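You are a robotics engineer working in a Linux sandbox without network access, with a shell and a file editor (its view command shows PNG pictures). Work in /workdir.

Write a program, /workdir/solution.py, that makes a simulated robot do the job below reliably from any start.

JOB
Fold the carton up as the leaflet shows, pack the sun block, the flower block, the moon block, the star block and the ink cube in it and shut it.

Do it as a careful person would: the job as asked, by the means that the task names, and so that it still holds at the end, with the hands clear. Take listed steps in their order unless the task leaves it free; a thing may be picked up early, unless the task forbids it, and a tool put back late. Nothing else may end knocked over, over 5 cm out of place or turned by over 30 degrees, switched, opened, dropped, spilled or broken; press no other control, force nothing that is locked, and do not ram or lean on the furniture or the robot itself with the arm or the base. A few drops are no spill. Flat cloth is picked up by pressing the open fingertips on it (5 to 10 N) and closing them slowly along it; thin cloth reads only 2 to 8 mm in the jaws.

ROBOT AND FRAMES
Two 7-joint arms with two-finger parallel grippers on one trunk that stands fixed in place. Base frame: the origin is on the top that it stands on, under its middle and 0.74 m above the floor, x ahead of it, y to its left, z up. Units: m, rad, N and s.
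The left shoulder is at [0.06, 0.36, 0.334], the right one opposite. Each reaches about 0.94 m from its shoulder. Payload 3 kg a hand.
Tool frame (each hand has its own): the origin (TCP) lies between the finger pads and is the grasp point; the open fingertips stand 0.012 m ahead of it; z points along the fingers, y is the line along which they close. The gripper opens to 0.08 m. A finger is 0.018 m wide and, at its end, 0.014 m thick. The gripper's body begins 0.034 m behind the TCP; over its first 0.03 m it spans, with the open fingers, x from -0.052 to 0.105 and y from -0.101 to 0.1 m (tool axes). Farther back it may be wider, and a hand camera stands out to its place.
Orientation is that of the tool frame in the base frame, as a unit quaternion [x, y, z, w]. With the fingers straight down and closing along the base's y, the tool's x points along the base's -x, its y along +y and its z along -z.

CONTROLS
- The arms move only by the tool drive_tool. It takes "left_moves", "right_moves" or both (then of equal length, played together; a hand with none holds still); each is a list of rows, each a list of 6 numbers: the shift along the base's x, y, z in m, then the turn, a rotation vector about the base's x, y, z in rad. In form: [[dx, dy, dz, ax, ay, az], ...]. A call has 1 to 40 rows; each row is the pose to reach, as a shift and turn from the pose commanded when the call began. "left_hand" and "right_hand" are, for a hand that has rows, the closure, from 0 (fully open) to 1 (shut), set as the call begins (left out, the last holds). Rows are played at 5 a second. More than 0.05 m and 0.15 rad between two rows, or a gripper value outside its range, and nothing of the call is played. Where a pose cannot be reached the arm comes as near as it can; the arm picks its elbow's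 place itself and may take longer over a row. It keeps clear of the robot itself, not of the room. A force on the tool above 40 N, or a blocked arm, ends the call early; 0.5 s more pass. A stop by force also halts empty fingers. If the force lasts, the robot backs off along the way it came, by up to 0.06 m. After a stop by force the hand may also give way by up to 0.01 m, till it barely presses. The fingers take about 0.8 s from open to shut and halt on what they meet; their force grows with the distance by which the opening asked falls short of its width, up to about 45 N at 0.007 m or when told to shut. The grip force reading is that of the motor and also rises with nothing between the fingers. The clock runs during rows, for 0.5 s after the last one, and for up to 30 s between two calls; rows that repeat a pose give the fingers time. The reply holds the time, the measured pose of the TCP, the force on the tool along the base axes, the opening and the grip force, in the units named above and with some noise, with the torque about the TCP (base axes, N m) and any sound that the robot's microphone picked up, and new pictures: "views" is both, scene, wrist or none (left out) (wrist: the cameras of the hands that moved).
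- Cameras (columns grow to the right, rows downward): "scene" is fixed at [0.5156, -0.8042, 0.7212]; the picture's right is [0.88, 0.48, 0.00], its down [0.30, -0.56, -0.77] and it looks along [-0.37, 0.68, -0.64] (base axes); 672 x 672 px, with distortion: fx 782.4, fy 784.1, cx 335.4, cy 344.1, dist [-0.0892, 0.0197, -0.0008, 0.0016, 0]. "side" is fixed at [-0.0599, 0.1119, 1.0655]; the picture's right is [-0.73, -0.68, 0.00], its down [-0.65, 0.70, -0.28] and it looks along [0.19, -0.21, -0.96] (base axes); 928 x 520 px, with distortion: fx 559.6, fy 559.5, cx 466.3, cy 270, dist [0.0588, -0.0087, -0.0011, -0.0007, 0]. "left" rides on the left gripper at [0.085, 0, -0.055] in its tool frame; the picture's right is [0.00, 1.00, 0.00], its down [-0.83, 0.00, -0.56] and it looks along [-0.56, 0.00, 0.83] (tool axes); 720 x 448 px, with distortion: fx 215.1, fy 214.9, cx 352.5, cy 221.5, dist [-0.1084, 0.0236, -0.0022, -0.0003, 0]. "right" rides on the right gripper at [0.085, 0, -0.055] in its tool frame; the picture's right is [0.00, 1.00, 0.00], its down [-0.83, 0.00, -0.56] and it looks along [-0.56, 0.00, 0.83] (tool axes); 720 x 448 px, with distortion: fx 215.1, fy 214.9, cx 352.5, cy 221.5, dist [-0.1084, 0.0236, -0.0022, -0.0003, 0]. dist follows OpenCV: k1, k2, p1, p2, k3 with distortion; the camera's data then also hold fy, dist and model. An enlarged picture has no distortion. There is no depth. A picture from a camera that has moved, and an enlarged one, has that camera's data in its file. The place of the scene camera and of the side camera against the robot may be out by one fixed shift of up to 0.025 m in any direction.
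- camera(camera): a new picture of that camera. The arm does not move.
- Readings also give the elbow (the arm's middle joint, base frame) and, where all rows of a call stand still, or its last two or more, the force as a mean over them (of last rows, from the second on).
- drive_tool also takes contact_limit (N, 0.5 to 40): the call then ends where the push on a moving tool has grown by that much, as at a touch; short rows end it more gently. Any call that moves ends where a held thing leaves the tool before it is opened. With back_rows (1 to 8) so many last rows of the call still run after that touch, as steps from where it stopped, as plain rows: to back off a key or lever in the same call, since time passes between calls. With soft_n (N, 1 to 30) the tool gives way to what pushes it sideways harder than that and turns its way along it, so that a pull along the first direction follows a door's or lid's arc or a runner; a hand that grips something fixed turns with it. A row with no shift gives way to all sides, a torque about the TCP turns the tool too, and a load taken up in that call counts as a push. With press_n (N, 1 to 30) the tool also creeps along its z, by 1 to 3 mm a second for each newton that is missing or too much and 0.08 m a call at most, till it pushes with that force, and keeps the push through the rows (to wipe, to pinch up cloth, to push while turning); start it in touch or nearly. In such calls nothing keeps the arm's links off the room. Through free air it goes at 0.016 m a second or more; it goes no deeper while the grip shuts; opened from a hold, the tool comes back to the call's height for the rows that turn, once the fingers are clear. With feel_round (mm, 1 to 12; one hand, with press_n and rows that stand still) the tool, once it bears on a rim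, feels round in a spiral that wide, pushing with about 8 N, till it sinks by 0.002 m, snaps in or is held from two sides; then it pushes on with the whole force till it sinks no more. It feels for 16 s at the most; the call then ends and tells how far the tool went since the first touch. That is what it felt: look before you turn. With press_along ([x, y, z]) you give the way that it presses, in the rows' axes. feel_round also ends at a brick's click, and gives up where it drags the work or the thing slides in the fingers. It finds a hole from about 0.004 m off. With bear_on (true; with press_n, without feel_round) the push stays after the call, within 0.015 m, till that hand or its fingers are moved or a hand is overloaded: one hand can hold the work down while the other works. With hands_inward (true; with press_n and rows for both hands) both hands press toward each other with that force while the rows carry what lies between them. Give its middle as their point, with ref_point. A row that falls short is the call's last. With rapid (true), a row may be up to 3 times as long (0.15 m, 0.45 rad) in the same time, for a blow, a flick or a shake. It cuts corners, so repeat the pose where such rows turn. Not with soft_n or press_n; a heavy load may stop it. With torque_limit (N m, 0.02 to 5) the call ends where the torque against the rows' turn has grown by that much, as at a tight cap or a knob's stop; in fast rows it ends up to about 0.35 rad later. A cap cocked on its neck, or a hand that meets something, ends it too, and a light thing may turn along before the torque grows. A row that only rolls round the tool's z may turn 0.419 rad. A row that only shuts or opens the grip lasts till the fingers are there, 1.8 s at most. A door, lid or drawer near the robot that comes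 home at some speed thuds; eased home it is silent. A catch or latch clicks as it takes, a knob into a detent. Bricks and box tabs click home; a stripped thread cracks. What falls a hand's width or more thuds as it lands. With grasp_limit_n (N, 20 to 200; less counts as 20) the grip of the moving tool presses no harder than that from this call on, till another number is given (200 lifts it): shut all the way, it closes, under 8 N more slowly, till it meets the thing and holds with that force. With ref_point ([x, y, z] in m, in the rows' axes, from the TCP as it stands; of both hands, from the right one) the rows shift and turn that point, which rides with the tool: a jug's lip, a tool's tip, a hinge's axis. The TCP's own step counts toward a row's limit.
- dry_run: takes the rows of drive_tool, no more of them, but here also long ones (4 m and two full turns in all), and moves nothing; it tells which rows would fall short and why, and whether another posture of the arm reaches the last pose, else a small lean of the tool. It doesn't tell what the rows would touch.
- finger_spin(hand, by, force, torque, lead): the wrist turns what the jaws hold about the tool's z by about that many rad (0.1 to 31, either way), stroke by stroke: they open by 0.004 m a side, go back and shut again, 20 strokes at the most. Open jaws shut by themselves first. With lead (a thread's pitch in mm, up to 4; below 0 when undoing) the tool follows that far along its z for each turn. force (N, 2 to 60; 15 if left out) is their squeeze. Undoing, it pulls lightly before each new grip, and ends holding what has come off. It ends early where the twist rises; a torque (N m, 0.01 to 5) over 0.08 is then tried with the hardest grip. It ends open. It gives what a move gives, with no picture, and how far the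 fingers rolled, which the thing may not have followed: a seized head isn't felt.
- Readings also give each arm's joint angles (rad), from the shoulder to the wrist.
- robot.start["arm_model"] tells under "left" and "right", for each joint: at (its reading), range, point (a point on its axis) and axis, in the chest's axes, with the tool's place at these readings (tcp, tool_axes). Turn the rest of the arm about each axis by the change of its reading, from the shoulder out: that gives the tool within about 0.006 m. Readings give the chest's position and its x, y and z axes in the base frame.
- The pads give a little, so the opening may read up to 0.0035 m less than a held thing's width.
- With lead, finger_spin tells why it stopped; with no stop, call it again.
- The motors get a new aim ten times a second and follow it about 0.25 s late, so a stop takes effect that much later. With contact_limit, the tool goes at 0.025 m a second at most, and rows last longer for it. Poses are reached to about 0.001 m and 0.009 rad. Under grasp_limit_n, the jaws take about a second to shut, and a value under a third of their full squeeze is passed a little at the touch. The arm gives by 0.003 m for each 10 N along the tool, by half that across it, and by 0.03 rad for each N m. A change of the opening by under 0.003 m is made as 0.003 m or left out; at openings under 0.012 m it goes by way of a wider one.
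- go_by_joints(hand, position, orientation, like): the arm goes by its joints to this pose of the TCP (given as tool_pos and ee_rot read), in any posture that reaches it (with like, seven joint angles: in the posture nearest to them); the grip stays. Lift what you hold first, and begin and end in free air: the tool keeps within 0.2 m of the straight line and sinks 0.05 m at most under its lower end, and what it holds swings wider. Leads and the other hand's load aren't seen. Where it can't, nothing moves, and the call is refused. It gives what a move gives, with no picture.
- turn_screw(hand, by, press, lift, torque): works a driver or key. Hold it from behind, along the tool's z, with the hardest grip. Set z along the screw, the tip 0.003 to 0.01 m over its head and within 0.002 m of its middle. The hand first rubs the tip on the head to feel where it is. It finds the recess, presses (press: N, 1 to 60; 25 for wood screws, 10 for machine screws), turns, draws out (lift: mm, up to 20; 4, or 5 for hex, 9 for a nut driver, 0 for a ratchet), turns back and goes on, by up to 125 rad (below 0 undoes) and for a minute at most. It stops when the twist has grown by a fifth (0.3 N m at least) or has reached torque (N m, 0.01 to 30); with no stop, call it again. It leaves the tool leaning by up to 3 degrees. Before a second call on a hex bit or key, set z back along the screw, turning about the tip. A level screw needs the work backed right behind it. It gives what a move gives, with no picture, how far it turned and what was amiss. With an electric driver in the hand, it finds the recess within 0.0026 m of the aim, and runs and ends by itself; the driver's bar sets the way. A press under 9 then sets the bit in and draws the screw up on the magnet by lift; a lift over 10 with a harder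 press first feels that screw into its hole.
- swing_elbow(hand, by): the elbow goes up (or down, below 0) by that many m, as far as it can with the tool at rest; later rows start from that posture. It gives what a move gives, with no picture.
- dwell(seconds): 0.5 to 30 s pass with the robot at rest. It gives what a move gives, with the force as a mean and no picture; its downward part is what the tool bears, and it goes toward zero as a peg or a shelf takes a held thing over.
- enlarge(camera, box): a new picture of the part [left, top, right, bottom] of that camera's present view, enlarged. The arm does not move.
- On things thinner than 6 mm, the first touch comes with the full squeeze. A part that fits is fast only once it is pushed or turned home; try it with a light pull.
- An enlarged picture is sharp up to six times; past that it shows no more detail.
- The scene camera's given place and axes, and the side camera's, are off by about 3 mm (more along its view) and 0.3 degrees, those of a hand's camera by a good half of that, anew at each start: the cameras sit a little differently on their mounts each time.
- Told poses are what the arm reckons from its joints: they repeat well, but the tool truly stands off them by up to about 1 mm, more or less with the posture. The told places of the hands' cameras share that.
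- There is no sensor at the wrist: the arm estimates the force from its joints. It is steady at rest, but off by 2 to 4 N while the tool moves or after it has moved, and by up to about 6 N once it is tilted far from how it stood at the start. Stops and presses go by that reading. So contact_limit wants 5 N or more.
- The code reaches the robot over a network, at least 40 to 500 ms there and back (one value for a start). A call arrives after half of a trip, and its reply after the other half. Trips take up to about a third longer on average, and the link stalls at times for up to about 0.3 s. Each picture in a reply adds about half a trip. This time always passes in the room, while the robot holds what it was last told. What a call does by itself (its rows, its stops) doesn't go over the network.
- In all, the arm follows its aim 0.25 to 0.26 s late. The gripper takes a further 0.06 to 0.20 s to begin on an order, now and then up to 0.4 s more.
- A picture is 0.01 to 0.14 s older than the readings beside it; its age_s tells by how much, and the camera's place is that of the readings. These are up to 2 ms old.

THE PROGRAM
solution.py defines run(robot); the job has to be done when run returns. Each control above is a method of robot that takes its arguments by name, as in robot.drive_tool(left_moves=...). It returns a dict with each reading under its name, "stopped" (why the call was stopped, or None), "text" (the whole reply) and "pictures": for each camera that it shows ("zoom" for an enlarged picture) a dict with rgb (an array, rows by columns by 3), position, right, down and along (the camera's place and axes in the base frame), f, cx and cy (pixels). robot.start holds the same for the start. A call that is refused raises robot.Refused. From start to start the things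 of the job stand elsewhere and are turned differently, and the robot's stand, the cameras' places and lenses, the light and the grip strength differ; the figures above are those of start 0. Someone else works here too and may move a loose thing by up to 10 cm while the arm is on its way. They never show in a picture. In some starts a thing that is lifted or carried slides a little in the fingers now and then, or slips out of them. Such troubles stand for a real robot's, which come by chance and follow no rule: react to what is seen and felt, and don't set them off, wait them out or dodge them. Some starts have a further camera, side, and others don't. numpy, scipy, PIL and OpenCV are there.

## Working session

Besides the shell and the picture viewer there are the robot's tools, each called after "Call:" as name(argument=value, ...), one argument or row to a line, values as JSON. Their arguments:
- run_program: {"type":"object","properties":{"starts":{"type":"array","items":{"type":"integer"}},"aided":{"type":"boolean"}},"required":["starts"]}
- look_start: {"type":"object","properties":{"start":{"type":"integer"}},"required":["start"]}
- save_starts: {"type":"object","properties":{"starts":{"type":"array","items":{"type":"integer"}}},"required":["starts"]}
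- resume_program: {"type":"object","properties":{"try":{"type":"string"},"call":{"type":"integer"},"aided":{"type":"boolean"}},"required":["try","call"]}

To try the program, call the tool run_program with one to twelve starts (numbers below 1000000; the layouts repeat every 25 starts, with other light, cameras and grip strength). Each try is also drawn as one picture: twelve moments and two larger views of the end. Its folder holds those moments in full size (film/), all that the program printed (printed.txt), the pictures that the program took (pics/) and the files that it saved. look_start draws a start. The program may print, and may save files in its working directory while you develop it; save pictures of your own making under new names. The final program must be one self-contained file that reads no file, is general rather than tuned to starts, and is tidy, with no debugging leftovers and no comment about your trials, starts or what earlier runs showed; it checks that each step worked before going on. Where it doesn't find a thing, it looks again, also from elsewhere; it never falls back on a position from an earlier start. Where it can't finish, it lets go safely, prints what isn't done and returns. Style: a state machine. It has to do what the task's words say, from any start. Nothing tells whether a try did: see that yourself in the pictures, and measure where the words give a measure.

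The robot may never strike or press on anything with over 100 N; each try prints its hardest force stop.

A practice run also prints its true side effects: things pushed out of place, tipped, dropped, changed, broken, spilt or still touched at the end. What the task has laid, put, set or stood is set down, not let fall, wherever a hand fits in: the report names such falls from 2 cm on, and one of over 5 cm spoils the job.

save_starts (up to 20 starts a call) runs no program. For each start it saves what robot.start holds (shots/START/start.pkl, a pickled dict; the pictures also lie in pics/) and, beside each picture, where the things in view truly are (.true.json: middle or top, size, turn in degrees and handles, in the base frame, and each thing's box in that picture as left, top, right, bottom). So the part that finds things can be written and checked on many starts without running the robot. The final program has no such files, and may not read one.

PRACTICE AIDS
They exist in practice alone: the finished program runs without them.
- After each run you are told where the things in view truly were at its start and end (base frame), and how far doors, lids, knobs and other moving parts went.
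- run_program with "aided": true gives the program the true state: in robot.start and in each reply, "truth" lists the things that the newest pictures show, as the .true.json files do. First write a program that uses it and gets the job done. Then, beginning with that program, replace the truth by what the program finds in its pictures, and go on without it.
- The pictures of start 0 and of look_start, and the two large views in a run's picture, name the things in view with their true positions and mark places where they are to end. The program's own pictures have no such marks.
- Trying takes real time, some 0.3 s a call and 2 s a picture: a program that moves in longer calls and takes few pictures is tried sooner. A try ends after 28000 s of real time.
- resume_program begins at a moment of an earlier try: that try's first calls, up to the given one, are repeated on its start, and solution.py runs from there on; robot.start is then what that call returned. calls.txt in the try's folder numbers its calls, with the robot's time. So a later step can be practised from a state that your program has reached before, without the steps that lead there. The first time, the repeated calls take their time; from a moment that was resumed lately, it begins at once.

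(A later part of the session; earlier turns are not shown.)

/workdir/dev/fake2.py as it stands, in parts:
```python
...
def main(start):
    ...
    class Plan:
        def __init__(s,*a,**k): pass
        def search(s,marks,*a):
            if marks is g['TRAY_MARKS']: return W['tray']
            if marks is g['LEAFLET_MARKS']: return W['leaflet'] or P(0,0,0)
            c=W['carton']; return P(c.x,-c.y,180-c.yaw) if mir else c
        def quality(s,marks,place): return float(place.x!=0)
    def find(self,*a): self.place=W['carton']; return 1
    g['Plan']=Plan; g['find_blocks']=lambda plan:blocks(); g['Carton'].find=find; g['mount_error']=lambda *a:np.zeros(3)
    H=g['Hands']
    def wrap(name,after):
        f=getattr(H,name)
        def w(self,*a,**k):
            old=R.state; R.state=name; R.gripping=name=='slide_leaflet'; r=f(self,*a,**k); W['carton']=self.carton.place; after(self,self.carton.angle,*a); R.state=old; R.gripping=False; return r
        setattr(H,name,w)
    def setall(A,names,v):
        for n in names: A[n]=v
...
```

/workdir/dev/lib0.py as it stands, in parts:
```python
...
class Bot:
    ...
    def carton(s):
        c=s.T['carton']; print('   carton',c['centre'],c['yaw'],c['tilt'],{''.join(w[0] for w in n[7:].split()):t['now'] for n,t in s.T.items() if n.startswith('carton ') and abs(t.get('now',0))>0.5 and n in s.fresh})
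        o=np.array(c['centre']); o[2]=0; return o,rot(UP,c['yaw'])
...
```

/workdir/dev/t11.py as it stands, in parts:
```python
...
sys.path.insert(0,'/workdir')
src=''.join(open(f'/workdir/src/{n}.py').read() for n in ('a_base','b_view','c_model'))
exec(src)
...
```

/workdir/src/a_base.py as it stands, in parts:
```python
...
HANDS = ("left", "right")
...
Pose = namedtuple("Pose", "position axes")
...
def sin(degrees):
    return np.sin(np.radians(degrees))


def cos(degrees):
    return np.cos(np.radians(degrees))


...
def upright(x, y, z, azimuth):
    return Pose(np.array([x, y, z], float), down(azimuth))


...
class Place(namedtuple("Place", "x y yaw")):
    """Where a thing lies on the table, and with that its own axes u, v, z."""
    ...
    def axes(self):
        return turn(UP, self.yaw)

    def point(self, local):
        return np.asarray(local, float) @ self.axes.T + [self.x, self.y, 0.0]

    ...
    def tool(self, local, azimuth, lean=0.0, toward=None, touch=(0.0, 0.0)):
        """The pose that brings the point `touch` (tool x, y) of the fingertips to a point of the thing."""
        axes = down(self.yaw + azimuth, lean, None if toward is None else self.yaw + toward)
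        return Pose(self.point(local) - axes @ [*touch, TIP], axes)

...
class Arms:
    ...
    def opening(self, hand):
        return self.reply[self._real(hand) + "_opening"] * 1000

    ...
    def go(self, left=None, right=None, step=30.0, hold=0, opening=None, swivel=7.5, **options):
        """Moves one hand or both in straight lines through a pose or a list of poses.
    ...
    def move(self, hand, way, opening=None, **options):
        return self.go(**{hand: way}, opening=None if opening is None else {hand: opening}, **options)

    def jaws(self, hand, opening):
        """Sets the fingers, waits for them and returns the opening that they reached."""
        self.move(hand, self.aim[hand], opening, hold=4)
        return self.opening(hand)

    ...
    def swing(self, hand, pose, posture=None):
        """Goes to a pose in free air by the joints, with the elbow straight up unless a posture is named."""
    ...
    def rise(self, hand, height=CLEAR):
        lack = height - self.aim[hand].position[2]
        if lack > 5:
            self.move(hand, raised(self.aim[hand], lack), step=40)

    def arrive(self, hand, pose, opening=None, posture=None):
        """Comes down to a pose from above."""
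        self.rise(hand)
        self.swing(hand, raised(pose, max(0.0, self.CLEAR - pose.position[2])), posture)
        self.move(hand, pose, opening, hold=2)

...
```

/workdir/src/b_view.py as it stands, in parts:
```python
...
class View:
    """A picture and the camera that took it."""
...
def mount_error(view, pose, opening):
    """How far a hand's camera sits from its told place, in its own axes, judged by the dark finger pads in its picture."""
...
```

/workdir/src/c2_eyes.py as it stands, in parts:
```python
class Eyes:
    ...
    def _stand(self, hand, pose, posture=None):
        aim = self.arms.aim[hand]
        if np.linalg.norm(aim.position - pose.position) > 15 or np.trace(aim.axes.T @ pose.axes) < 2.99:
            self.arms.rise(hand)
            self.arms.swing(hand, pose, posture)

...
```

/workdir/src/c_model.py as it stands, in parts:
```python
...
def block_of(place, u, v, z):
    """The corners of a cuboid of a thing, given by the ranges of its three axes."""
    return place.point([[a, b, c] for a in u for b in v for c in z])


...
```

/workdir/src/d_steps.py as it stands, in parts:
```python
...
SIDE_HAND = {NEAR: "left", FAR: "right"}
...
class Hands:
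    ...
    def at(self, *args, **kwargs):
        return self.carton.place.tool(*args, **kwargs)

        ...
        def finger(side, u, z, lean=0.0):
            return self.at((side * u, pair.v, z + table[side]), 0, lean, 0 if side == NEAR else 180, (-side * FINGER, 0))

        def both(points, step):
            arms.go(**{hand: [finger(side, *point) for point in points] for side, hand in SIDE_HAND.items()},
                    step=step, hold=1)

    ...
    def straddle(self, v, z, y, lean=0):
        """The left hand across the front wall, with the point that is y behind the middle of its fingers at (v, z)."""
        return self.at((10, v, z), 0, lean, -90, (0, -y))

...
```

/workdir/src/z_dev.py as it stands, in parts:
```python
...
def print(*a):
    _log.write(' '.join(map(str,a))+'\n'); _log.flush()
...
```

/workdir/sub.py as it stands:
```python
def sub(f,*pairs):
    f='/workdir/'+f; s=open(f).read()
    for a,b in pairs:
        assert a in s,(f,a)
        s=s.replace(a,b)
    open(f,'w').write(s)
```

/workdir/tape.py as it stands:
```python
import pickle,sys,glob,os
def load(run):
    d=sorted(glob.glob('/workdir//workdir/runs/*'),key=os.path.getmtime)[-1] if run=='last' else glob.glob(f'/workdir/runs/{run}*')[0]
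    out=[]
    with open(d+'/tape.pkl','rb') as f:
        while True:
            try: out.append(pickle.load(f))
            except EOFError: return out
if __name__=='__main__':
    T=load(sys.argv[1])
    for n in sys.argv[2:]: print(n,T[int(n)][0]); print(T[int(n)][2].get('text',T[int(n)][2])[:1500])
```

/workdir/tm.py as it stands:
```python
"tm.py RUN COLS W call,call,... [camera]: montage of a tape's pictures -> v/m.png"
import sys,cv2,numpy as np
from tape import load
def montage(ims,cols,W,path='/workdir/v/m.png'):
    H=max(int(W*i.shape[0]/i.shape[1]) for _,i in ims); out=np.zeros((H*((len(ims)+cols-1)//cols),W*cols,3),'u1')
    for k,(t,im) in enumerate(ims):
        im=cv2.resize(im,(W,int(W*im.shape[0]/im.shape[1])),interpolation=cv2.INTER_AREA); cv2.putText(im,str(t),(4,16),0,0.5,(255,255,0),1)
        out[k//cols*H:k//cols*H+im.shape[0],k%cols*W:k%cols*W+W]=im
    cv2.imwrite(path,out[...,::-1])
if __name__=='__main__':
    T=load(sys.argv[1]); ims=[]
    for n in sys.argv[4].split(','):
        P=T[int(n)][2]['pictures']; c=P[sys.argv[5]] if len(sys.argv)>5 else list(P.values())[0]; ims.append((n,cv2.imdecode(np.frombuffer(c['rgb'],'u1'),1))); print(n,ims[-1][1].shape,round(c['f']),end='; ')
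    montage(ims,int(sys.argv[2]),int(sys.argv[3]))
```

```bash
cd /workdir; for s in 200 202 204 205 206 209 210 211 212 213 218 223; do echo "== $s: $(awk '/^STATE fold_sides/{exit} /  see/{print $0}' runs/083_start$s/log.txt | sed 's/ q=.*//; s/  see //' | tr -s ' ' | tr '\n' ' ')"; done; cat > dev/t12.py <<'E'
import sys,glob,numpy as np
sys.path.insert(0,'/workdir')
from tape import load
for d in sorted(glob.glob('/workdir/runs/0[678]*')):
    try: T=load(d.split('/')[-1])
    except Exception as e: continue
    last={}; out=[]
    for i,(n,kw,r) in enumerate(T):
        tr={t['name']:t for t in r.get('truth') or []}
        if 'order tray' in tr:
            t=tr['order tray']; c=np.array(t['centre'])*1000; a=np.radians(t['yaw'])
            for k,b in tr.items():
                if k.endswith('block') or k=='ink cube':
                    p=np.array(b['centre'])*1000-c; l=np.array([p[0]*np.cos(a)+p[1]*np.sin(a),-p[0]*np.sin(a)+p[1]*np.cos(a)])
                    if k in last and 8<np.linalg.norm(l-last[k])<130 and np.linalg.norm(np.abs(l)-np.abs(last[k]))>8: out.append((i,k,last[k].round().tolist(),l.round().tolist()))
                    last[k]=l
    if out: print(d[-12:],out[:4])
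E
python3 dev/t12.py; grep -l "slipped" runs/*/log.txt
```

```text
== 200: [ 134. -172.9 164.5] [ 135.5 -172.6 164.6] [ 253.1 -130.6 181.1] [ 252.8 -120.7 180. ] 
== 202: [ 130.5 -152.8 -178.7] [ 130.2 -153. -178.8] [ 215.9 -108. 178.6] [ 235.8 -120.4 179. ] [ 252.2 -117.9 180.7] 
== 204: [ 122.6 -156.2 151.5] [ 122.4 -157.2 151.5] [ 249.3 -128. 178.3] 
== 205: [ 183. -109. -145.9] [ 182.8 -108.2 -145.8] [ 191. -111.9 209.5] [ 196.4 -113.4 206.5] [ 201.2 -113.4 203.4] [ 215.6 -117.1 195.4] [ 243.8 -123. 180.7] 
== 206: [ 137.5 -117.8 174. ] [ 136.8 -118.2 173.9] [230.7 -91.7 181.2] [ 251.7 -112.5 177.8] 
== 209: [ 190.9 -113.4 148.2] [ 190.9 -113.6 148.1] [ 248.4 -122.2 177.1] 
== 210: [ 160.2 -109. -173.1] [ 161. -109. -173.2] [ 168. -110.9 185.5] [ 178.6 -114.7 183.6] [ 188.1 -117.8 181.9] [ 207.7 -127.6 179.1] [ 245.9 -111.8 180.4] [ 253.2 -118.4 179.6] 
== 211: [ 139.2 -195.6 -175.7] [ 138.8 -196.1 -175.7] [ 250.6 -117.7 176.9] 
== 212: [ 189.1 -157.1 171.7] [ 189.6 -156.4 171.8] [ 252.7 -127.7 180.3] 
== 213: [ 114.8 -142.2 170.4] [ 114.8 -143.2 170.6] [ 186.2 -124. 175.6] [ 224.2 -115.5 179.5] [ 233.1 -118.8 179.1] [ 249.6 -115.3 180.5] 
== 218: [ 158.5 -137. 146.6] [ 157. -137.2 146.8] [ 247.6 -122.8 175.8] [ 247.4 -122.5 175.9] [ 253.3 -122.2 181. ] 
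== 223: [166.4 -91.5 159.8] [167.1 -91.2 159.7] [ 236.7 -103.9 179.7] [ 242.2 -107.1 179.4] [ 253. -118.3 179.6] 
s/067_start7 [(363, 'moon block', [76.0, -278.0], [69.0, -274.0]), (370, 'sun block', [115.0, -225.0], [38.0, -244.0]), (370, 'flower block', [61.0, -239.0], [-16.0, -258.0]), (370, 'moon block', [69.0, -274.0], [-8.0, -293.0])]
071_start104 [(372, 'moon block', [73.0, -276.0], [66.0, -272.0]), (379, 'sun block', [112.0, -223.0], [35.0, -242.0]), (379, 'flower block', [58.0, -238.0], [-19.0, -257.0]), (379, 'moon block', [66.0, -272.0], [-11.0, -291.0])]
071_start122 [(350, 'moon block', [72.0, -279.0], [65.0, -274.0]), (357, 'sun block', [112.0, -227.0], [34.0, -244.0]), (357, 'flower block', [57.0, -239.0], [-20.0, -256.0]), (357, 'moon block', [65.0, -274.0], [-12.0, -291.0])]
076_start120 [(391, 'moon block', [74.0, -279.0], [67.0, -275.0]), (398, 'sun block', [113.0, -227.0], [36.0, -246.0]), (398, 'flower block', [59.0, -240.0], [-18.0, -259.0]), (398, 'moon block', [67.0, -275.0], [-10.0, -294.0])]
083_start200 [(382, 'sun block', [113.0, -222.0], [34.0, -241.0]), (382, 'flower block', [58.0, -235.0], [-21.0, -254.0]), (382, 'moon block', [121.0, -258.0], [42.0, -277.0]), (382, 'star block', [66.0, -270.0], [-13.0, -290.0])]
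083_start202 [(410, 'sun block', [107.0, -225.0], [29.0, -244.0]), (410, 'flower block', [52.0, -239.0], [-26.0, -257.0]), (410, 'moon block', [115.0, -262.0], [36.0, -280.0]), (410, 'star block', [60.0, -275.0], [-18.0, -293.0])]
083_start205 [(441, 'star block', [69.0, -278.0], [62.0, -274.0]), (448, 'sun block', [109.0, -226.0], [32.0, -245.0]), (448, 'flower block', [55.0, -238.0], [-22.0, -257.0]), (448, 'moon block', [116.0, -261.0], [39.0, -280.0])]
083_start206 [(394, 'flower block', [66.0, -237.0], [58.0, -233.0]), (394, 'star block', [76.0, -273.0], [68.0, -270.0]), (401, 'sun block', [113.0, -221.0], [37.0, -240.0]), (401, 'flower block', [58.0, -233.0], [-18.0, -253.0])]
083_start209 [(318, 'sun block', [112.0, -225.0], [121.0, -216.0]), (318, 'flower block', [58.0, -238.0], [67.0, -231.0]), (318, 'moon block', [121.0, -258.0], [131.0, -249.0]), (318, 'star block', [122.0, 0.0], [122.0, 9.0])]
083_start210 [(413, 'flower block', [60.0, -237.0], [52.0, -234.0]), (413, 'moon block', [123.0, -256.0], [115.0, -254.0]), (413, 'star block', [70.0, -272.0], [62.0, -268.0]), (420, 'sun block', [106.0, -219.0], [31.0, -238.0])]
083_start211 [(390, 'sun block', [109.0, -223.0], [32.0, -244.0]), (390, 'flower block', [55.0, -237.0], [-22.0, -258.0]), (390, 'moon block', [118.0, -257.0], [42.0, -279.0]), (390, 'star block', [64.0, -271.0], [-13.0, -293.0])]
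083_start212 [(423, 'sun block', [115.0, -219.0], [37.0, -237.0]), (423, 'flower block', [61.0, -231.0], [-17.0, -249.0]), (423, 'moon block', [124.0, -254.0], [45.0, -273.0]), (423, 'star block', [69.0, -267.0], [-10.0, -285.0])]
083_start223 [(394, 'sun block', [109.0, -222.0], [31.0, -242.0]), (394, 'flower block', [56.0, -236.0], [-22.0, -256.0]), (394, 'moon block', [118.0, -257.0], [40.0, -277.0]), (394, 'star block', [63.0, -272.0], [-15.0, -292.0])]
runs/083_start218/log.txt
```

```bash
cd /workdir; ./lg 083_start205 30 82 | cut -c1-170 | grep -v "enlar\|STATE"; ./lg 083_start209 305 322 | cut -c1-170 | grep -v "STATE"; python3 - <<'E'
from tape import load
T=load('083_start209')
for i,(n,kw,r) in enumerate(T):
    for t in r.get('truth') or []:
        if t['name'] in('order tray','star block') and 250<i<330: print(i,t['name'],t['centre'],t['yaw'])
E
```

```text
/workdir/runs/083_start205
  tray [179.5 211.5   0.2] err [ 0.5 -0.5  0.2] 5
#31 go_by r=349,-480,330 F=0,1,-2 op=18
#32 go_by l=241,-150,260 F=1,0,0 op=40
  see [ 182.8 -108.2 -145.8] q=0.33  | err [-0.2 -0.2  0.2] 
#34 go_by l=380,300,330 F=-1,-1,-0 op=40
#35 go_by r=235,-2,140 F=-1,-0,-1 op=18
#36 drive r=236,-3,28 F=-3,2,0 op=80
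#37 drive r=236,-2,18 F=-4,-4,18 op=79
#38 drive r=252,-11,18 F=-1,2,-1 op=80 STOP stopped in row 8 (right hand): the force on the tool changed by as much as was asked; the commanded pose now lies on the
#39 drive r=252,-11,28 F=0,1,-2 op=80
#40 drive r=252,-11,140 F=-2,3,-1 op=80
#41 go_by r=349,-480,330 F=-0,2,-1 op=80
#42 go_by l=240,-150,260 F=-0,-1,2 op=40
  see [ 191.  -111.9  209.5] q=0.32  | err [ 0.  -0.9  0.5] 
#44 go_by l=380,300,330 F=1,-1,-0 op=40
#45 go_by r=252,-11,140 F=-1,1,-1 op=80
#46 drive r=252,-11,28 F=-2,1,1 op=80
#47 drive r=252,-10,18 F=-4,-4,16 op=80
#48 drive r=261,-15,18 F=-2,0,1 op=80 STOP stopped in row 5 (right hand): the force on the tool changed by as much as was asked; the commanded pose now lies on the
#49 drive r=262,-15,28 F=0,0,-2 op=80
#50 drive r=262,-15,140 F=-0,0,-3 op=80
#51 go_by r=350,-480,331 F=-1,2,-2 op=80
#52 go_by l=243,-150,260 F=0,-1,1 op=40
  see [ 196.4 -113.4  206.5] q=0.33  | err [ 0.4 -1.4  0.5] 
#54 go_by l=380,300,330 F=-1,-1,-0 op=40
#55 go_by r=263,-15,140 F=-0,1,1 op=80
#56 drive r=263,-16,28 F=-0,3,3 op=80
#57 drive r=263,-15,18 F=-4,-3,17 op=79
#58 drive r=272,-19,18 F=-1,0,0 op=80 STOP stopped in row 5 (right hand): the force on the tool changed by as much as was asked; the commanded pose now lies on the
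#59 drive r=272,-19,28 F=0,-1,-1 op=80
#60 drive r=272,-20,140 F=-0,2,-3 op=80
#61 go_by r=350,-480,330 F=1,2,0 op=80
#62 go_by l=248,-150,260 F=1,-1,0 op=40
  see [ 201.2 -113.4  203.4] q=0.34  | err [ 0.2 -0.4  0.4] 
#64 go_by l=380,300,330 F=-0,-1,0 op=40
#65 go_by r=272,-19,140 F=-2,1,-0 op=80
#66 drive r=273,-20,28 F=-1,2,0 op=80
#67 drive r=272,-19,18 F=-3,-1,16 op=80
#68 drive r=301,-37,18 F=0,2,1 op=80 STOP stopped in row 12 (right hand): the force on the tool changed by as much as was asked; the commanded pose now lies on th
#69 drive r=300,-37,28 F=1,0,-2 op=80
#70 drive r=300,-37,140 F=-1,-0,-3 op=80
#71 go_by r=350,-481,329 F=1,3,-2 op=80
#72 go_by l=250,-150,260 F=-1,-2,0 op=40
  see [ 215.6 -117.1  195.4] q=0.37  | err [-0.4 -0.1  0.4] 
#74 go_by l=380,300,330 F=-2,-2,0 op=40
#75 go_by r=299,-33,140 F=-0,2,1 op=80
#76 drive r=300,-34,28 F=-1,-0,-1 op=80
#77 drive r=300,-33,18 F=-5,-1,18 op=80
#78 drive r=351,-71,18 F=-6,4,14 op=79
#79 drive r=351,-73,22 F=-2,0,-2 op=80
#80 drive r=350,-73,140 F=0,2,-0 op=80
#81 go_by r=350,-480,330 F=1,2,-2 op=80
#82 go_by l=260,-150,260 F=2,2,-0 op=40
/workdir/runs/083_start209
#305 drive r=308,-48,82 F=3,2,-0 op=30
#306 drive r=309,-48,23 F=1,2,1 op=30
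#307 drive r=309,-48,23 F=1,2,1 op=38
#308 drive r=308,-48,75 F=1,1,-2 op=38
#309 swing r=309,-48,75 F=3,3,-2 op=38 right hand out of reach, approached as far as the arm can: row 1
#310 drive r=292,-97,183 F=1,1,-1 op=38
#311 enlar
  see [281.2 -52.5 195.1] q=0.67 fw=89 wt=86 iw=94 bw=28 f=66 ns=89 nfe=90 nbe=90 nw=90 fs=89 ffe=90 fbe=86 fw=96 | err [ 0.2 -0.5  0.1] 
  packed moon[ -28.    1. -180.] flow[  27.  -34. -178.] sun [ -28.  -33. -180.]
#312 go_by r=200,170,200 F=2,2,-1 op=38
#313 enlar
#314 drive r=307,212,83 F=2,0,-1 op=48
#315 enlar
   star block [308. 212. 180.] err [-1.  0.  0.]
#316 drive r=306,212,48 F=0,2,-0 op=48
#317 drive r=306,212,24 F=1,2,1 op=48
#318 drive r=306,212,24 F=1,2,-0 op=29
#319 drive r=255,-63,82 F=2,2,-1 op=29
#320 drive r=255,-62,23 F=0,1,-1 op=29
#321 drive r=255,-62,23 F=0,1,-0 op=38
#322 drive r=255,-63,75 F=2,1,1 op=38
251 star block [0.303, 0.211, 0.014] -90.0
252 star block [0.303, 0.211, 0.014] -90.0
253 star block [0.303, 0.211, 0.014] -90.0
254 star block [0.303, 0.211, 0.014] -90.0
255 star block [0.303, 0.211, 0.014] -90.0
256 star block [0.303, 0.211, 0.014] -90.0
257 star block [0.303, 0.211, 0.014] -90.0
258 star block [0.303, 0.211, 0.014] -90.0
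259 star block [0.303, 0.211, 0.014] -90.0
260 star block [0.303, 0.211, 0.014] -90.0
261 star block [0.303, 0.211, 0.014] -90.0
262 star block [0.303, 0.211, 0.014] -90.0
263 star block [0.303, 0.211, 0.014] -90.0
264 star block [0.303, 0.211, 0.014] -90.0
265 star block [0.303, 0.211, 0.014] -90.0
266 star block [0.303, 0.211, 0.014] -90.0
267 star block [0.303, 0.211, 0.014] -90.0
268 star block [0.303, 0.211, 0.014] -90.0
269 star block [0.303, 0.211, 0.014] -90.0
270 star block [0.303, 0.211, 0.014] -90.0
270 order tray [0.181, 0.211, 0.005] 0.0
271 star block [0.303, 0.211, 0.014] -90.0
271 order tray [0.181, 0.211, 0.005] 0.0
272 star block [0.303, 0.211, 0.014] -90.0
272 order tray [0.181, 0.211, 0.005] 0.0
273 star block [0.303, 0.211, 0.014] -90.0
273 order tray [0.181, 0.211, 0.005] 0.0
274 star block [0.303, 0.211, 0.014] -90.0
274 order tray [0.181, 0.211, 0.005] 0.0
275 star block [0.303, 0.211, 0.014] -90.0
275 order tray [0.181, 0.211, 0.005] 0.0
276 star block [0.309, 0.212, 0.014] -90.0
276 order tray [0.187, 0.212, 0.005] 0.0
277 star block [0.309, 0.212, 0.014] -90.0
278 star block [0.309, 0.212, 0.014] -90.0
279 star block [0.309, 0.212, 0.014] -90.0
280 star block [0.309, 0.212, 0.014] -90.0
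281 star block [0.309, 0.212, 0.014] -90.0
282 star block [0.309, 0.212, 0.014] -90.0
283 star block [0.309, 0.212, 0.014] -90.0
284 star block [0.309, 0.212, 0.014] -90.0
284 order tray [0.187, 0.212, 0.005] 0.0
285 star block [0.309, 0.212, 0.014] -90.0
285 order tray [0.187, 0.212, 0.005] 0.0
286 star block [0.309, 0.212, 0.014] -90.0
286 order tray [0.187, 0.212, 0.005] 0.0
287 star block [0.309, 0.212, 0.014] -90.0
287 order tray [0.187, 0.212, 0.005] 0.0
288 star block [0.309, 0.212, 0.014] -90.0
288 order tray [0.187, 0.212, 0.005] 0.0
289 star block [0.309, 0.212, 0.014] -90.0
289 order tray [0.187, 0.212, 0.005] 0.0
290 star block [0.309, 0.212, 0.014] -90.0
290 order tray [0.187, 0.212, 0.005] 0.0
291 star block [0.309, 0.212, 0.014] -90.0
292 star block [0.309, 0.212, 0.014] -90.0
293 star block [0.309, 0.212, 0.014] -90.0
294 star block [0.309, 0.212, 0.014] -90.0
295 star block [0.309, 0.212, 0.014] -90.0
296 star block [0.309, 0.212, 0.014] -90.0
297 star block [0.309, 0.212, 0.014] -90.0
298 star block [0.309, 0.212, 0.014] -90.0
298 order tray [0.187, 0.212, 0.005] 0.0
299 star block [0.309, 0.212, 0.014] -90.0
299 order tray [0.187, 0.212, 0.005] 0.0
300 star block [0.309, 0.212, 0.014] -90.0
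300 order tray [0.187, 0.212, 0.005] 0.0
301 star block [0.309, 0.212, 0.014] -90.0
301 order tray [0.187, 0.212, 0.005] 0.0
302 star block [0.309, 0.212, 0.014] -90.0
302 order tray [0.187, 0.212, 0.005] 0.0
303 star block [0.309, 0.212, 0.014] -90.0
303 order tray [0.187, 0.212, 0.005] 0.0
304 star block [0.309, 0.212, 0.014] -90.0
304 order tray [0.187, 0.212, 0.005] 0.0
305 star block [0.309, 0.212, 0.014] -90.0
306 star block [0.309, 0.212, 0.014] -90.0
307 star block [0.309, 0.212, 0.014] -90.0
308 star block [0.309, 0.212, 0.014] -90.0
309 star block [0.309, 0.212, 0.014] -90.0
310 star block [0.309, 0.212, 0.014] -90.0
311 star block [0.309, 0.212, 0.014] -90.0
312 star block [0.309, 0.212, 0.014] -90.0
312 order tray [0.187, 0.212, 0.005] 0.0
313 star block [0.309, 0.212, 0.014] -90.0
313 order tray [0.187, 0.212, 0.005] 0.0
314 star block [0.309, 0.212, 0.014] -90.0
314 order tray [0.187, 0.212, 0.005] 0.0
315 star block [0.309, 0.212, 0.014] -90.0
315 order tray [0.187, 0.212, 0.005] 0.0
316 star block [0.309, 0.212, 0.014] -90.0
316 order tray [0.187, 0.212, 0.005] 0.0
317 star block [0.309, 0.212, 0.014] -90.0
317 order tray [0.187, 0.212, 0.005] 0.0
318 star block [0.308, 0.212, 0.015] -90.0
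318 order tray [0.186, 0.207, 0.005] -2.0
319 star block [0.254, -0.061, 0.072] 15.0
320 star block [0.254, -0.06, 0.014] 15.0
321 star block [0.254, -0.06, 0.013] 15.0
322 star block [0.254, -0.06, 0.013] 15.0
323 star block [0.254, -0.06, 0.013] 15.0
324 star block [0.254, -0.06, 0.013] 15.0
325 star block [0.254, -0.06, 0.013] 15.0
326 star block [0.254, -0.06, 0.013] 15.0
326 order tray [0.186, 0.207, 0.005] -2.0
327 star block [0.254, -0.06, 0.013] 15.0
327 order tray [0.186, 0.207, 0.005] -2.0
328 star block [0.254, -0.06, 0.013] 15.0
328 order tray [0.186, 0.207, 0.005] -2.0
329 star block [0.254, -0.06, 0.013] 15.0
329 order tray [0.186, 0.207, 0.005] -2.0
```

```bash
cd /workdir; python3 - <<'E'
import cv2,glob,numpy as np
ims=[]
for s,c in ((101,'scene'),(124,'scene'),(103,'scene')):
    ims.append(cv2.resize(cv2.imread(f'/workdir/shots/{s}/pics/000_{c}.png'),(500,500)))
row=np.hstack(ims); rows=[row]
r=[]
for s,c in ((101,'right'),(124,'right'),(103,'left')):
    r.append(cv2.resize(cv2.imread(f'/workdir/shots/{s}/pics/000_{c}.png'),(500,311)))
rows.append(np.hstack(r)); r=[]
for s in (101,124,149,126,151,103,107,108,109):
    f=f'/workdir/shots/{s}/pics/000_side.png'
    if glob.glob(f) and len(r)<3: r.append(cv2.resize(cv2.imread(f),(500,280))); print(s)
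rows.append(np.hstack(r))
cv2.imwrite('/workdir/v/m.png',np.vstack(rows))
E
```

```text
101
124
149
```

View /workdir/v/m.png

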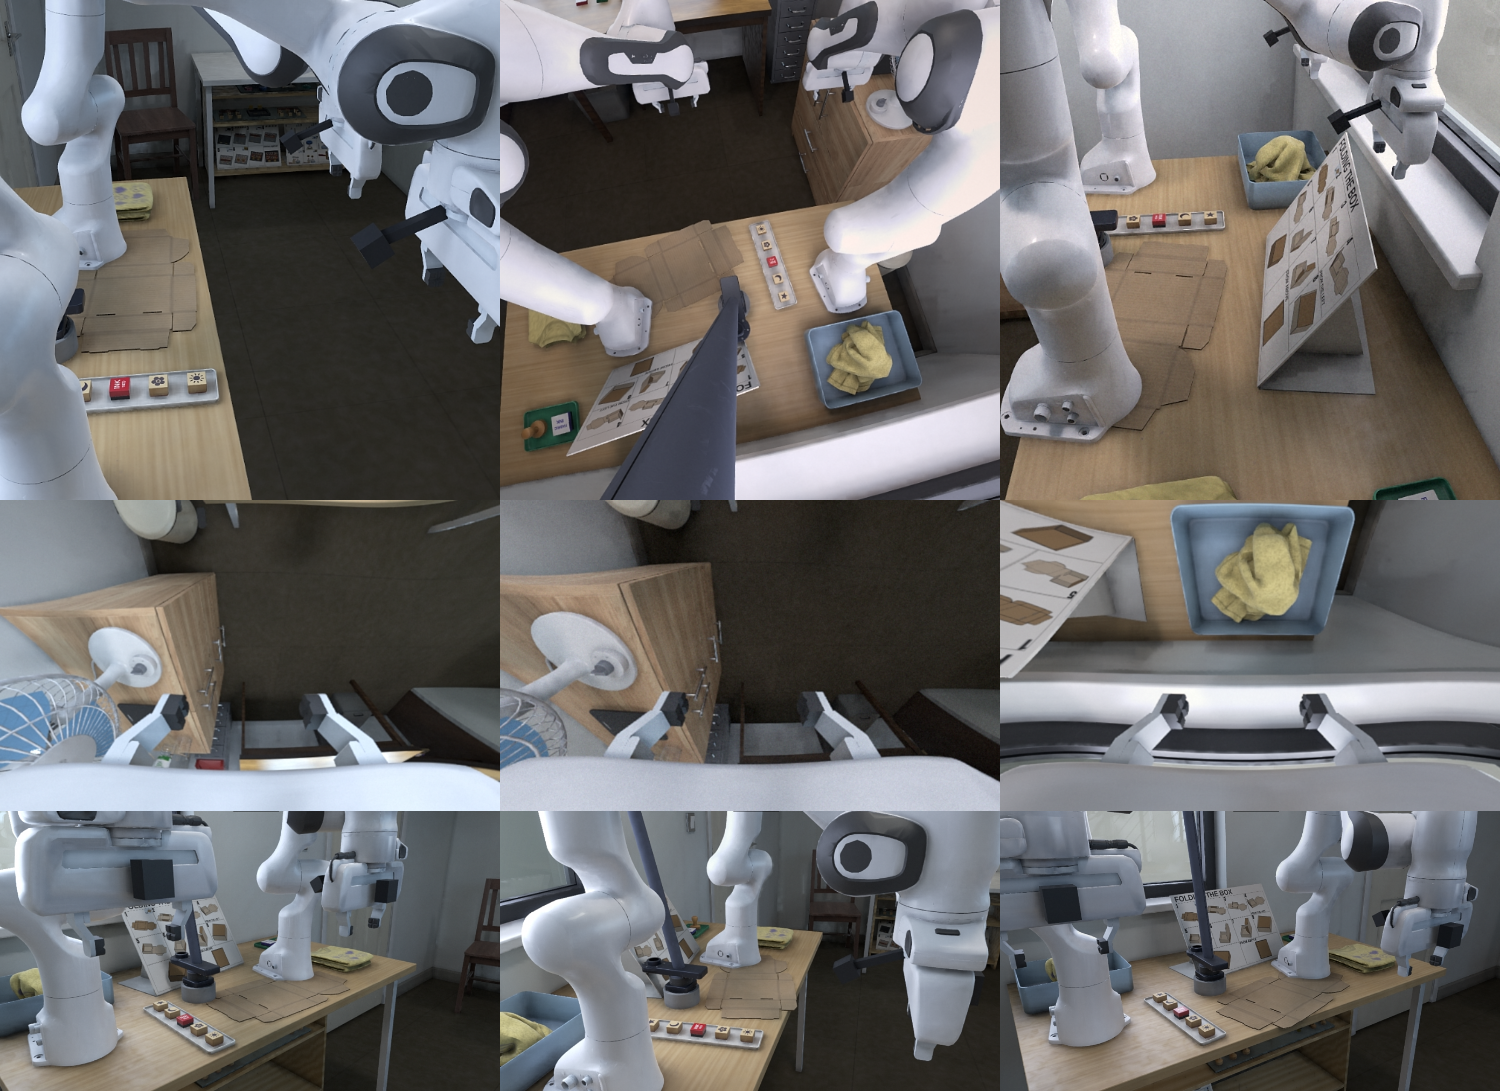

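```bash
cd /workdir; cat sub.py; python3 - <<'E'
from sub import sub
sub('a_base','''        self.cameras = {}
        for hand, pose in self.aim.items():
            view = View(robot.start["pictures"][hand])
            self.cameras[hand] = view, pose, mount_error(view, pose, self.opening(hand))
''','''        self.cameras = {}

    def calibrate(self):
        """Finds how each hand's camera sits on its mount; the fingertips have to be in plain view."""
        for hand in HANDS:
            view, pose = View(self.robot.camera(camera=hand)["pictures"][hand]), self.pose(hand)
            self.cameras[hand] = view, pose, mount_error(view, pose, self.opening(hand))
''')
sub('a_base','PARK = upright(20, 680, 360, 270)','PARK = upright(330, 660, 360, 228)')
sub('a_base','''                self.move(hand, Pose(pose.position - 45 * pose.axes[:, 2], pose.axes), step=12)
                self.rise(hand, 200)
        for hand in busy:
''','''                self.move(hand, Pose(pose.position - 45 * pose.axes[:, 2], pose.axes), step=12)
        for hand in 2 * busy[::-1]:
''')
sub('a_base','''    "hold wall":''','''    "near wall": [0.5, -0.2, 0.8, 2.8, 0.1, 0.7, -1.8],
    "hold wall":''')
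sub('c2_eyes','''        arms.swing("right", upright(350, -480, 400, 170))
''','''        arms.calibrate()
        arms.swing("right", upright(350, -480, 400, 170))
''')
sub('c2_eyes','''        for index, detour in enumerate(self.DETOURS):
            self._stand(hand, Pose(pose.position + detour, pose.axes), posture)
            yield 50 * index
''','''        self._stand(hand, pose, posture)
        yield 0
        for wider, detour in self.DETOURS.items():
            self.arms.move(hand, Pose(pose.position + detour, pose.axes))
            yield wider
''')
sub('c2_eyes','DETOURS = ((0, 0, 0), (30, 40, 50), (20, -50, 90))','DETOURS = {50: (30, -60, 20), 100: (40, 20, 70)}')
sub('c2_eyes','area = block_of(Place(190, 200, 0), (-210 - wider, 210 + wider), (-110 - wider, 110 + wider), (0, 25))','area = block_of(Place(190, 200, 0), (-210 - wider, 210 + wider), (-110 - 2 * wider, 110 + wider), (0, 25))')
sub('d_steps','TRAY_ASIDE = Place(180, 212, 0)','TRAY_ASIDE = Place(193, 212, 0)')
sub('d_steps','''        both([(edge + 6, 35), (edge + 6, 6)], 25)
        both([(edge + 6, -2)], 2)
''','''        both([(edge + 6, 35), (edge + 6, 4)], 20)
        both([(edge + 6, -2)], 1, contact_limit=30)
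''')
sub('d_steps','''        def both(points, step):
            arms.go(**{hand: [finger(side, *point) for point in points] for side, hand in SIDE_HAND.items()},
                    step=step, hold=1)''','''        def both(points, step, **options):
            arms.go(**{hand: [finger(side, *point) for point in points] for side, hand in SIDE_HAND.items()},
                    step=step, hold=1, **options)''')
sub('d_steps','''            arms.go(right=[self.at((u, 50, z), 170, 15, 270)
                           for u, z in ((116, 64), (116, 38), (91, 38), (104, 38), (104, 64))], step=12)
''','''            above, *push = (self.at((u, 50, z), 170, 15, 270) for u, z in ((116, 64), (116, 38), (91, 38), (104, 38), (104, 64)))
            arms.arrive("right", above, posture="near wall")
            arms.go(right=push, step=12)
''')
sub('d_steps','''        """Works the inner wall upright against the outer one, by as many squeezes as it takes."""''','''        """Works the inner wall upright by squeezes, and with the fingers still round it presses the tabs in with the palm."""''')
sub('d_steps','''        for _ in range(10):
            arms.move("left", self.straddle(-74.4, 12, -4.5), 0, hold=4)
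            if arms.opening("left") < 11:
                break
            arms.move''','''        for _ in range(12):
            arms.move("left", self.straddle(-74.4, 12, -4.5), 0, hold=4)
            if arms.opening("left") < 11:
                arms.jaws("left", 13)
                arms.go(left=self.straddle(-70, 1.5, 0), step=1.5, hold=2, contact_limit=25)
            if arms.clicks >= 2:
                break
            arms.move''')
sub('d_steps','block.tool((0, 0, 11), 0, 12)','block.tool((0, 0, 12), 0, 12)')
sub('d_steps','((-116, 37), (-104, 69), (spot[1], 69))','((-116, 38), (-104, 70), (spot[1], 70))')
sub('d_steps','self.at((*spot, 10.5), 90, 12)','self.at((*spot, 11.5), 90, 12)')
sub('c2_eyes','''area = block_of(Place(180, 160, 0), (-230 - wider, 230 + wider), (-130 - wider, 130 + wider), (0,))''','''area = block_of(Place(180, 160, 0), (-230 - wider, 230 + wider), (-130 - wider, 130 + wider), (0,))''')
E
sed -i "s/g\['mount_error'\]=lambda \*a:np.zeros(3)/g['Arms'].calibrate=lambda *a:0/" dev/fake2.py; ./fk 104 2>&1 | tail -40 | cut -c1-220
```

```text
def sub(f,*pairs):
    f='/workdir/'+f; s=open(f).read()
    for a,b in pairs:
        assert a in s,(f,a)
        s=s.replace(a,b)
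    open(f,'w').write(s)
10 slide_leaflet  l=[473,-3,250] q=[0.8,0.2,-0.3,2.3,1.3,1.2,-1.7] | l flip 19@0/6
11 slide_leaflet  l=[586,-3,250] q=[0.7,0.4,-0.3,1.9,1.3,1.3,-1.6] | l flip 20@0/20
40 fold_pair  l=[106,-140,19] q=[1.2,0.5,0.2,2.3,-0.4,0.3,1.8] r=[398,-140,19] q=[0.2,0.4,0.2,2.6,-0.6,0.2,1.0] | l mast 15@5/7
41 fold_pair  l=[106,-140,11] q=[1.2,0.5,0.2,2.3,-0.4,0.3,1.8] r=[398,-140,11] q=[0.2,0.4,0.2,2.6,-0.7,0.1,1.1] | l mast 14@3/5
50 fold_pair  l=[114,-140,17] q=[1.2,0.5,0.2,2.3,-0.5,0.3,1.8] r=[390,-140,17] q=[0.2,0.4,0.3,2.6,-0.6,0.2,1.0] | l mast 13@9/13
76 fold_ears joints r=[298,-168,140] q=[0.2,-0.4,0.6,3.0,0.5,0.5,-1.2] | r lim 10J4@15/16
77 fold_ears  r=[298,-168,21] q=[0.5,0.3,-0.1,2.9,-0.9,-0.0,-0.2] | r lim 9J4@0/6
81 fold_ears  l=[382,56,34] q=[0.7,0.4,0.0,2.5,0.1,0.3,1.2] | l basket 6@2/3
82 fold_ears  l=[302,-2,34] q=[1.2,0.4,-0.2,2.6,0.3,0.1,1.7] | l basket 14@0/21
88 fold_ears  l=[144,56,35] q=[1.8,0.2,-0.4,2.8,-0.1,0.3,1.2] | l mast 12@2/3
89 fold_ears  l=[205,-4,33] q=[0.3,0.4,0.6,2.6,-0.8,0.2,-1.0] | l mast 12@0/32
92 fold_ears  r=[298,-168,70] q=[-0.1,0.0,0.7,3.0,-0.1,0.1,-0.8] | r lim 12J4@1/2
93   r=[298,-168,140] q=[0.1,-0.4,0.8,3.0,0.6,0.5,-1.3] | r lim 12J4@0/2
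94  joints r=[350,-480,330] q=[-0.4,-0.8,-0.0,2.8,0.0,1.1,-0.2] | r lim 14J4@0/16
108 fold_ears  l=[278,128,21] q=[0.5,0.3,0.0,2.8,-0.9,0.0,-0.4] | l lim 20J4@0/6
120 fold_ears  r=[226,-42,35] q=[0.4,0.4,0.4,2.6,-1.7,0.0,-0.3] | r flip 2@24/32
122 fold_ears  r=[237,-107,78] q=[0.1,0.0,0.6,2.9,-1.4,0.2,0.8] | r flip 2@5/17
123 fold_ears  r=[174,-59,77] q=[0.3,0.1,0.9,2.8,-0.3,0.6,-1.5] | r lim 19J4@4/25
131 raise_front  r=[366,-62,82] q=[0.8,0.2,0.0,2.6,1.5,0.3,-2.2] | r flip 13@1/4
132 raise_front  r=[366,-62,44] q=[0.8,0.3,0.0,2.5,1.7,0.3,-2.4] | r flip 7@4/5
133 raise_front  r=[360,-62,44] q=[0.8,0.3,0.0,2.5,1.8,0.3,-2.5] | r flip 6@0/6
134 raise_front  r=[344,-165,58] q=[0.7,0.2,-0.1,2.8,1.7,0.4,-2.6] | r flip 6@2/15
136 raise_front  l=[317,83,16] q=[1.3,0.4,-0.4,2.6,1.8,0.3,-2.3] | l flip 5@4/7; l basket 17@4/7
137 raise_front  l=[317,66,16] q=[1.3,0.4,-0.3,2.6,1.8,0.3,-2.3] | l flip 5@0/7; l basket 20@0/7
138 raise_front  l=[317,62,32] q=[1.4,0.4,-0.3,2.6,1.7,0.2,-2.2] r=[344,-165,41] q=[0.7,0.2,-0.1,2.7,1.8,0.4,-2.7] | l flip 6@0/8; r flip 5@6/8
139 raise_front  l=[317,-32,106] q=[1.7,0.3,-0.7,2.5,0.5,0.4,-0.9] | l flip 9@0/40
140 raise_front  l=[307,-72,61] q=[1.4,0.4,-0.2,2.4,1.3,0.2,-1.7] | arms 20L5R6@19/21; l flip 19@19/21
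143 raise_front  l=[317,55,110] q=[1.6,0.1,-0.6,2.8,0.6,0.2,-1.2] r=[344,-165,43] q=[0.7,0.2,-0.1,2.7,1.8,0.4,-2.7] | r flip 6@0/2
146 roll_front  l=[252,-37,67] q=[1.3,0.3,-0.1,2.5,2.3,0.3,-1.0] | l flip -9@14/15
147 roll_front  l=[252,-61,39] q=[1.3,0.4,-0.0,2.5,1.1,0.1,0.2] | arms 14L8R8@15/19; l flip -10@4/19
148 roll_front  r=[344,-165,45] q=[0.7,0.2,-0.1,2.7,1.8,0.4,-2.7] | arms 14L8R8@0/4; r flip 6@0/4
149 roll_front  r=[387,-208,103] q=[0.6,-0.0,-0.1,2.8,0.9,0.3,-1.9] | r flip 9@0/4
238   r=[58,209,83] q=[0.8,0.6,0.7,2.2,-0.9,0.4,0.7] | arms 19L2R6@2/7
254 pack  r=[244,-25,23] q=[0.5,0.5,0.2,2.6,-1.3,-0.1,0.2] | r flip 19@4/6
255 pack  r=[244,-25,23] q=[0.5,0.5,0.2,2.6,-1.3,-0.1,0.2] | r flip 19@0/5
276 pack  r=[254,-60,23] q=[0.4,0.4,0.2,2.6,-1.6,-0.1,0.4] | r flip 11@4/6
277 pack  r=[254,-60,23] q=[0.4,0.4,0.2,2.6,-1.6,-0.1,0.4] | r flip 11@0/5
299 shut  l=[359,61,33] q=[0.4,0.4,0.4,2.7,0.3,-0.1,-0.9] | l basket 11@4/6
303 shut  l=[350,93,78] q=[0.1,0.2,0.6,2.8,0.3,-0.0,-0.9] | l basket 10@2/8
end 104 346 calls 621 sTraceback (most recent call last):
  File "<stdin>", line 2, in <module>
  File "/workdir/sub.py", line 2, in sub
    f='/workdir/'+f; s=open(f).read()
                       ~~~~^^^
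FileNotFoundError: [Errno 2] No such file or directory: '/workdir/a_base'
```

```bash
cd /workdir; cat > sub.py <<'E'
def sub(f,a,b):
    f='/workdir/src/'+f+'.py'; s=open(f).read()
    assert s.count(a)==1,(f,s.count(a),a)
    open(f,'w').write(s.replace(a,b))
E
python3 - <<'E'
from sub import sub
sub('a_base','''        self.cameras = {}
        for hand, pose in self.aim.items():
            view = View(robot.start["pictures"][hand])
            self.cameras[hand] = view, pose, mount_error(view, pose, self.opening(hand))
''','''        self.cameras = {}

    def calibrate(self):
        """Finds how each hand's camera sits on its mount; the fingertips have to be in plain view."""
        for hand in HANDS:
            view, pose = View(self.robot.camera(camera=hand)["pictures"][hand]), self.pose(hand)
            self.cameras[hand] = view, pose, mount_error(view, pose, self.opening(hand))
''')
sub('a_base','PARK = upright(20, 680, 360, 270)','PARK = upright(330, 660, 360, 228)')
sub('a_base','''                self.move(hand, Pose(pose.position - 45 * pose.axes[:, 2], pose.axes), step=12)
                self.rise(hand, 200)
        for hand in busy:
''','''                self.move(hand, Pose(pose.position - 45 * pose.axes[:, 2], pose.axes), step=12)
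        for hand in 2 * busy[::-1]:
''')
sub('a_base','''    "hold wall":''','''    "near wall": [0.5, -0.2, 0.8, 2.8, 0.1, 0.7, -1.8],
    "hold wall":''')
sub('c2_eyes','''        arms.swing("right", upright(350, -480, 400, 170))
''','''        arms.calibrate()
        arms.swing("right", upright(350, -480, 400, 170))
''')
sub('c2_eyes','''        for index, detour in enumerate(self.DETOURS):
            self._stand(hand, Pose(pose.position + detour, pose.axes), posture)
            yield 50 * index
''','''        self._stand(hand, pose, posture)
        yield 0
        for wider, detour in self.DETOURS.items():
            self.arms.move(hand, Pose(pose.position + detour, pose.axes))
            yield wider
''')
sub('c2_eyes','DETOURS = ((0, 0, 0), (30, 40, 50), (20, -50, 90))','DETOURS = {50: (30, -60, 20), 100: (40, 20, 70)}')
sub('c2_eyes','area = block_of(Place(190, 200, 0), (-210 - wider, 210 + wider), (-110 - wider, 110 + wider), (0, 25))','area = block_of(Place(190, 200, 0), (-210 - wider, 210 + wider), (-110 - 2 * wider, 110 + wider), (0, 25))')
sub('d_steps','TRAY_ASIDE = Place(180, 212, 0)','TRAY_ASIDE = Place(193, 212, 0)')
sub('d_steps','''        both([(edge + 6, 35), (edge + 6, 6)], 25)
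        both([(edge + 6, -2)], 2)
''','''        both([(edge + 6, 35), (edge + 6, 4)], 20)
        both([(edge + 6, -2)], 1, contact_limit=30)
''')
sub('d_steps','''        def both(points, step):
            arms.go(**{hand: [finger(side, *point) for point in points] for side, hand in SIDE_HAND.items()},
                    step=step, hold=1)''','''        def both(points, step, **options):
            arms.go(**{hand: [finger(side, *point) for point in points] for side, hand in SIDE_HAND.items()},
                    step=step, hold=1, **options)''')
sub('d_steps','''            arms.go(right=[self.at((u, 50, z), 170, 15, 270)
                           for u, z in ((116, 64), (116, 38), (91, 38), (104, 38), (104, 64))], step=12)
''','''            above, *push = (self.at((u, 50, z), 170, 15, 270) for u, z in ((116, 64), (116, 38), (91, 38), (104, 38), (104, 64)))
            arms.arrive("right", above, posture="near wall")
            arms.go(right=push, step=12)
''')
sub('d_steps','''        """Works the inner wall upright against the outer one, by as many squeezes as it takes."""''','''        """Works the inner wall upright by squeezes, and with the fingers still round it presses the tabs in with the palm."""''')
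sub('d_steps','''        for _ in range(10):
            arms.move("left", self.straddle(-74.4, 12, -4.5), 0, hold=4)
            if arms.opening("left") < 11:
                break
            arms.move''','''        for _ in range(12):
            arms.move("left", self.straddle(-74.4, 12, -4.5), 0, hold=4)
            if arms.opening("left") < 11:
                arms.jaws("left", 13)
                arms.go(left=self.straddle(-70, 1.5, 0), step=1.5, hold=2, contact_limit=25)
            if arms.clicks >= 2:
                break
            arms.move''')
sub('d_steps','block.tool((0, 0, 11), 0, 12)','block.tool((0, 0, 12), 0, 12)')
sub('d_steps','((-116, 37), (-104, 69), (spot[1], 69))','((-116, 38), (-104, 70), (spot[1], 70))')
sub('d_steps','self.at((*spot, 10.5), 90, 12)','self.at((*spot, 11.5), 90, 12)')
E
./fk 104 2>&1 | awk '$1>115' | grep -v "flip [0-9-]*@[0-9/]*$" | cut -c1-220; python3 tm.py 083_start218 1 1400 336
```

```text
123 fold_ears  r=[237,-107,140] q=[0.7,-0.3,0.3,3.1,-0.3,0.3,-0.0] | r lim -14J4@1/2
124 fold_ears joints r=[162,-59,140] q=[0.5,-0.2,0.8,2.8,0.1,0.8,-1.8] | r lim -14J4@0/16
139 raise_front  l=[317,83,16] q=[1.3,0.4,-0.4,2.6,1.8,0.3,-2.3] | l flip 5@4/7; l basket 17@4/7
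140 raise_front  l=[317,66,16] q=[1.3,0.4,-0.3,2.6,1.8,0.3,-2.3] | l flip 5@0/7; l basket 20@0/7
323 pack  r=[312,212,25] q=[0.8,0.7,0.3,1.9,-0.8,0.6,1.8] | r basket 13@2/3
324 pack  r=[312,212,25] q=[0.8,0.7,0.3,1.9,-0.8,0.6,1.8] | r basket 13@0/6
325 pack  r=[254,-60,83] q=[-0.4,0.3,1.1,2.8,-0.9,0.1,-0.3] | r basket 16@0/23
349 shut  l=[359,61,33] q=[0.4,0.4,0.4,2.7,0.3,-0.1,-0.9] | l basket 11@4/6
353 shut  l=[350,93,78] q=[0.1,0.2,0.6,2.8,0.3,-0.0,-0.9] | l basket 10@2/8
end 104 396 calls 707 s
336 (450, 720, 3) 329; 
```

```bash
cd /workdir; python3 - <<'E'
from sub import sub
sub('d_steps','''            arms.arrive("right", above, posture="near wall")
''','''            arms.go(right=Pose(self.carton.place.point((50, 45, arms.CLEAR)), arms.aim["right"].axes))
            arms.arrive("right", above, posture="near wall")
''')
E
./fk 104 2>&1 | awk '$1>115 && $1<135' | cut -c1-220
```

```text
120 fold_ears  r=[226,-42,35] q=[0.4,0.4,0.4,2.6,-1.7,0.0,-0.3] | r flip 2@24/32
122 fold_ears  r=[237,-107,78] q=[0.1,0.0,0.6,2.9,-1.4,0.2,0.8] | r flip 2@5/17
123 fold_ears  r=[228,-57,140] q=[0.6,-0.2,0.5,3.0,-0.3,0.3,0.1] | r lim 15J4@1/3
134 raise_front  r=[366,-62,82] q=[0.8,0.2,0.0,2.6,1.5,0.3,-2.2] | r flip 13@1/4
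```

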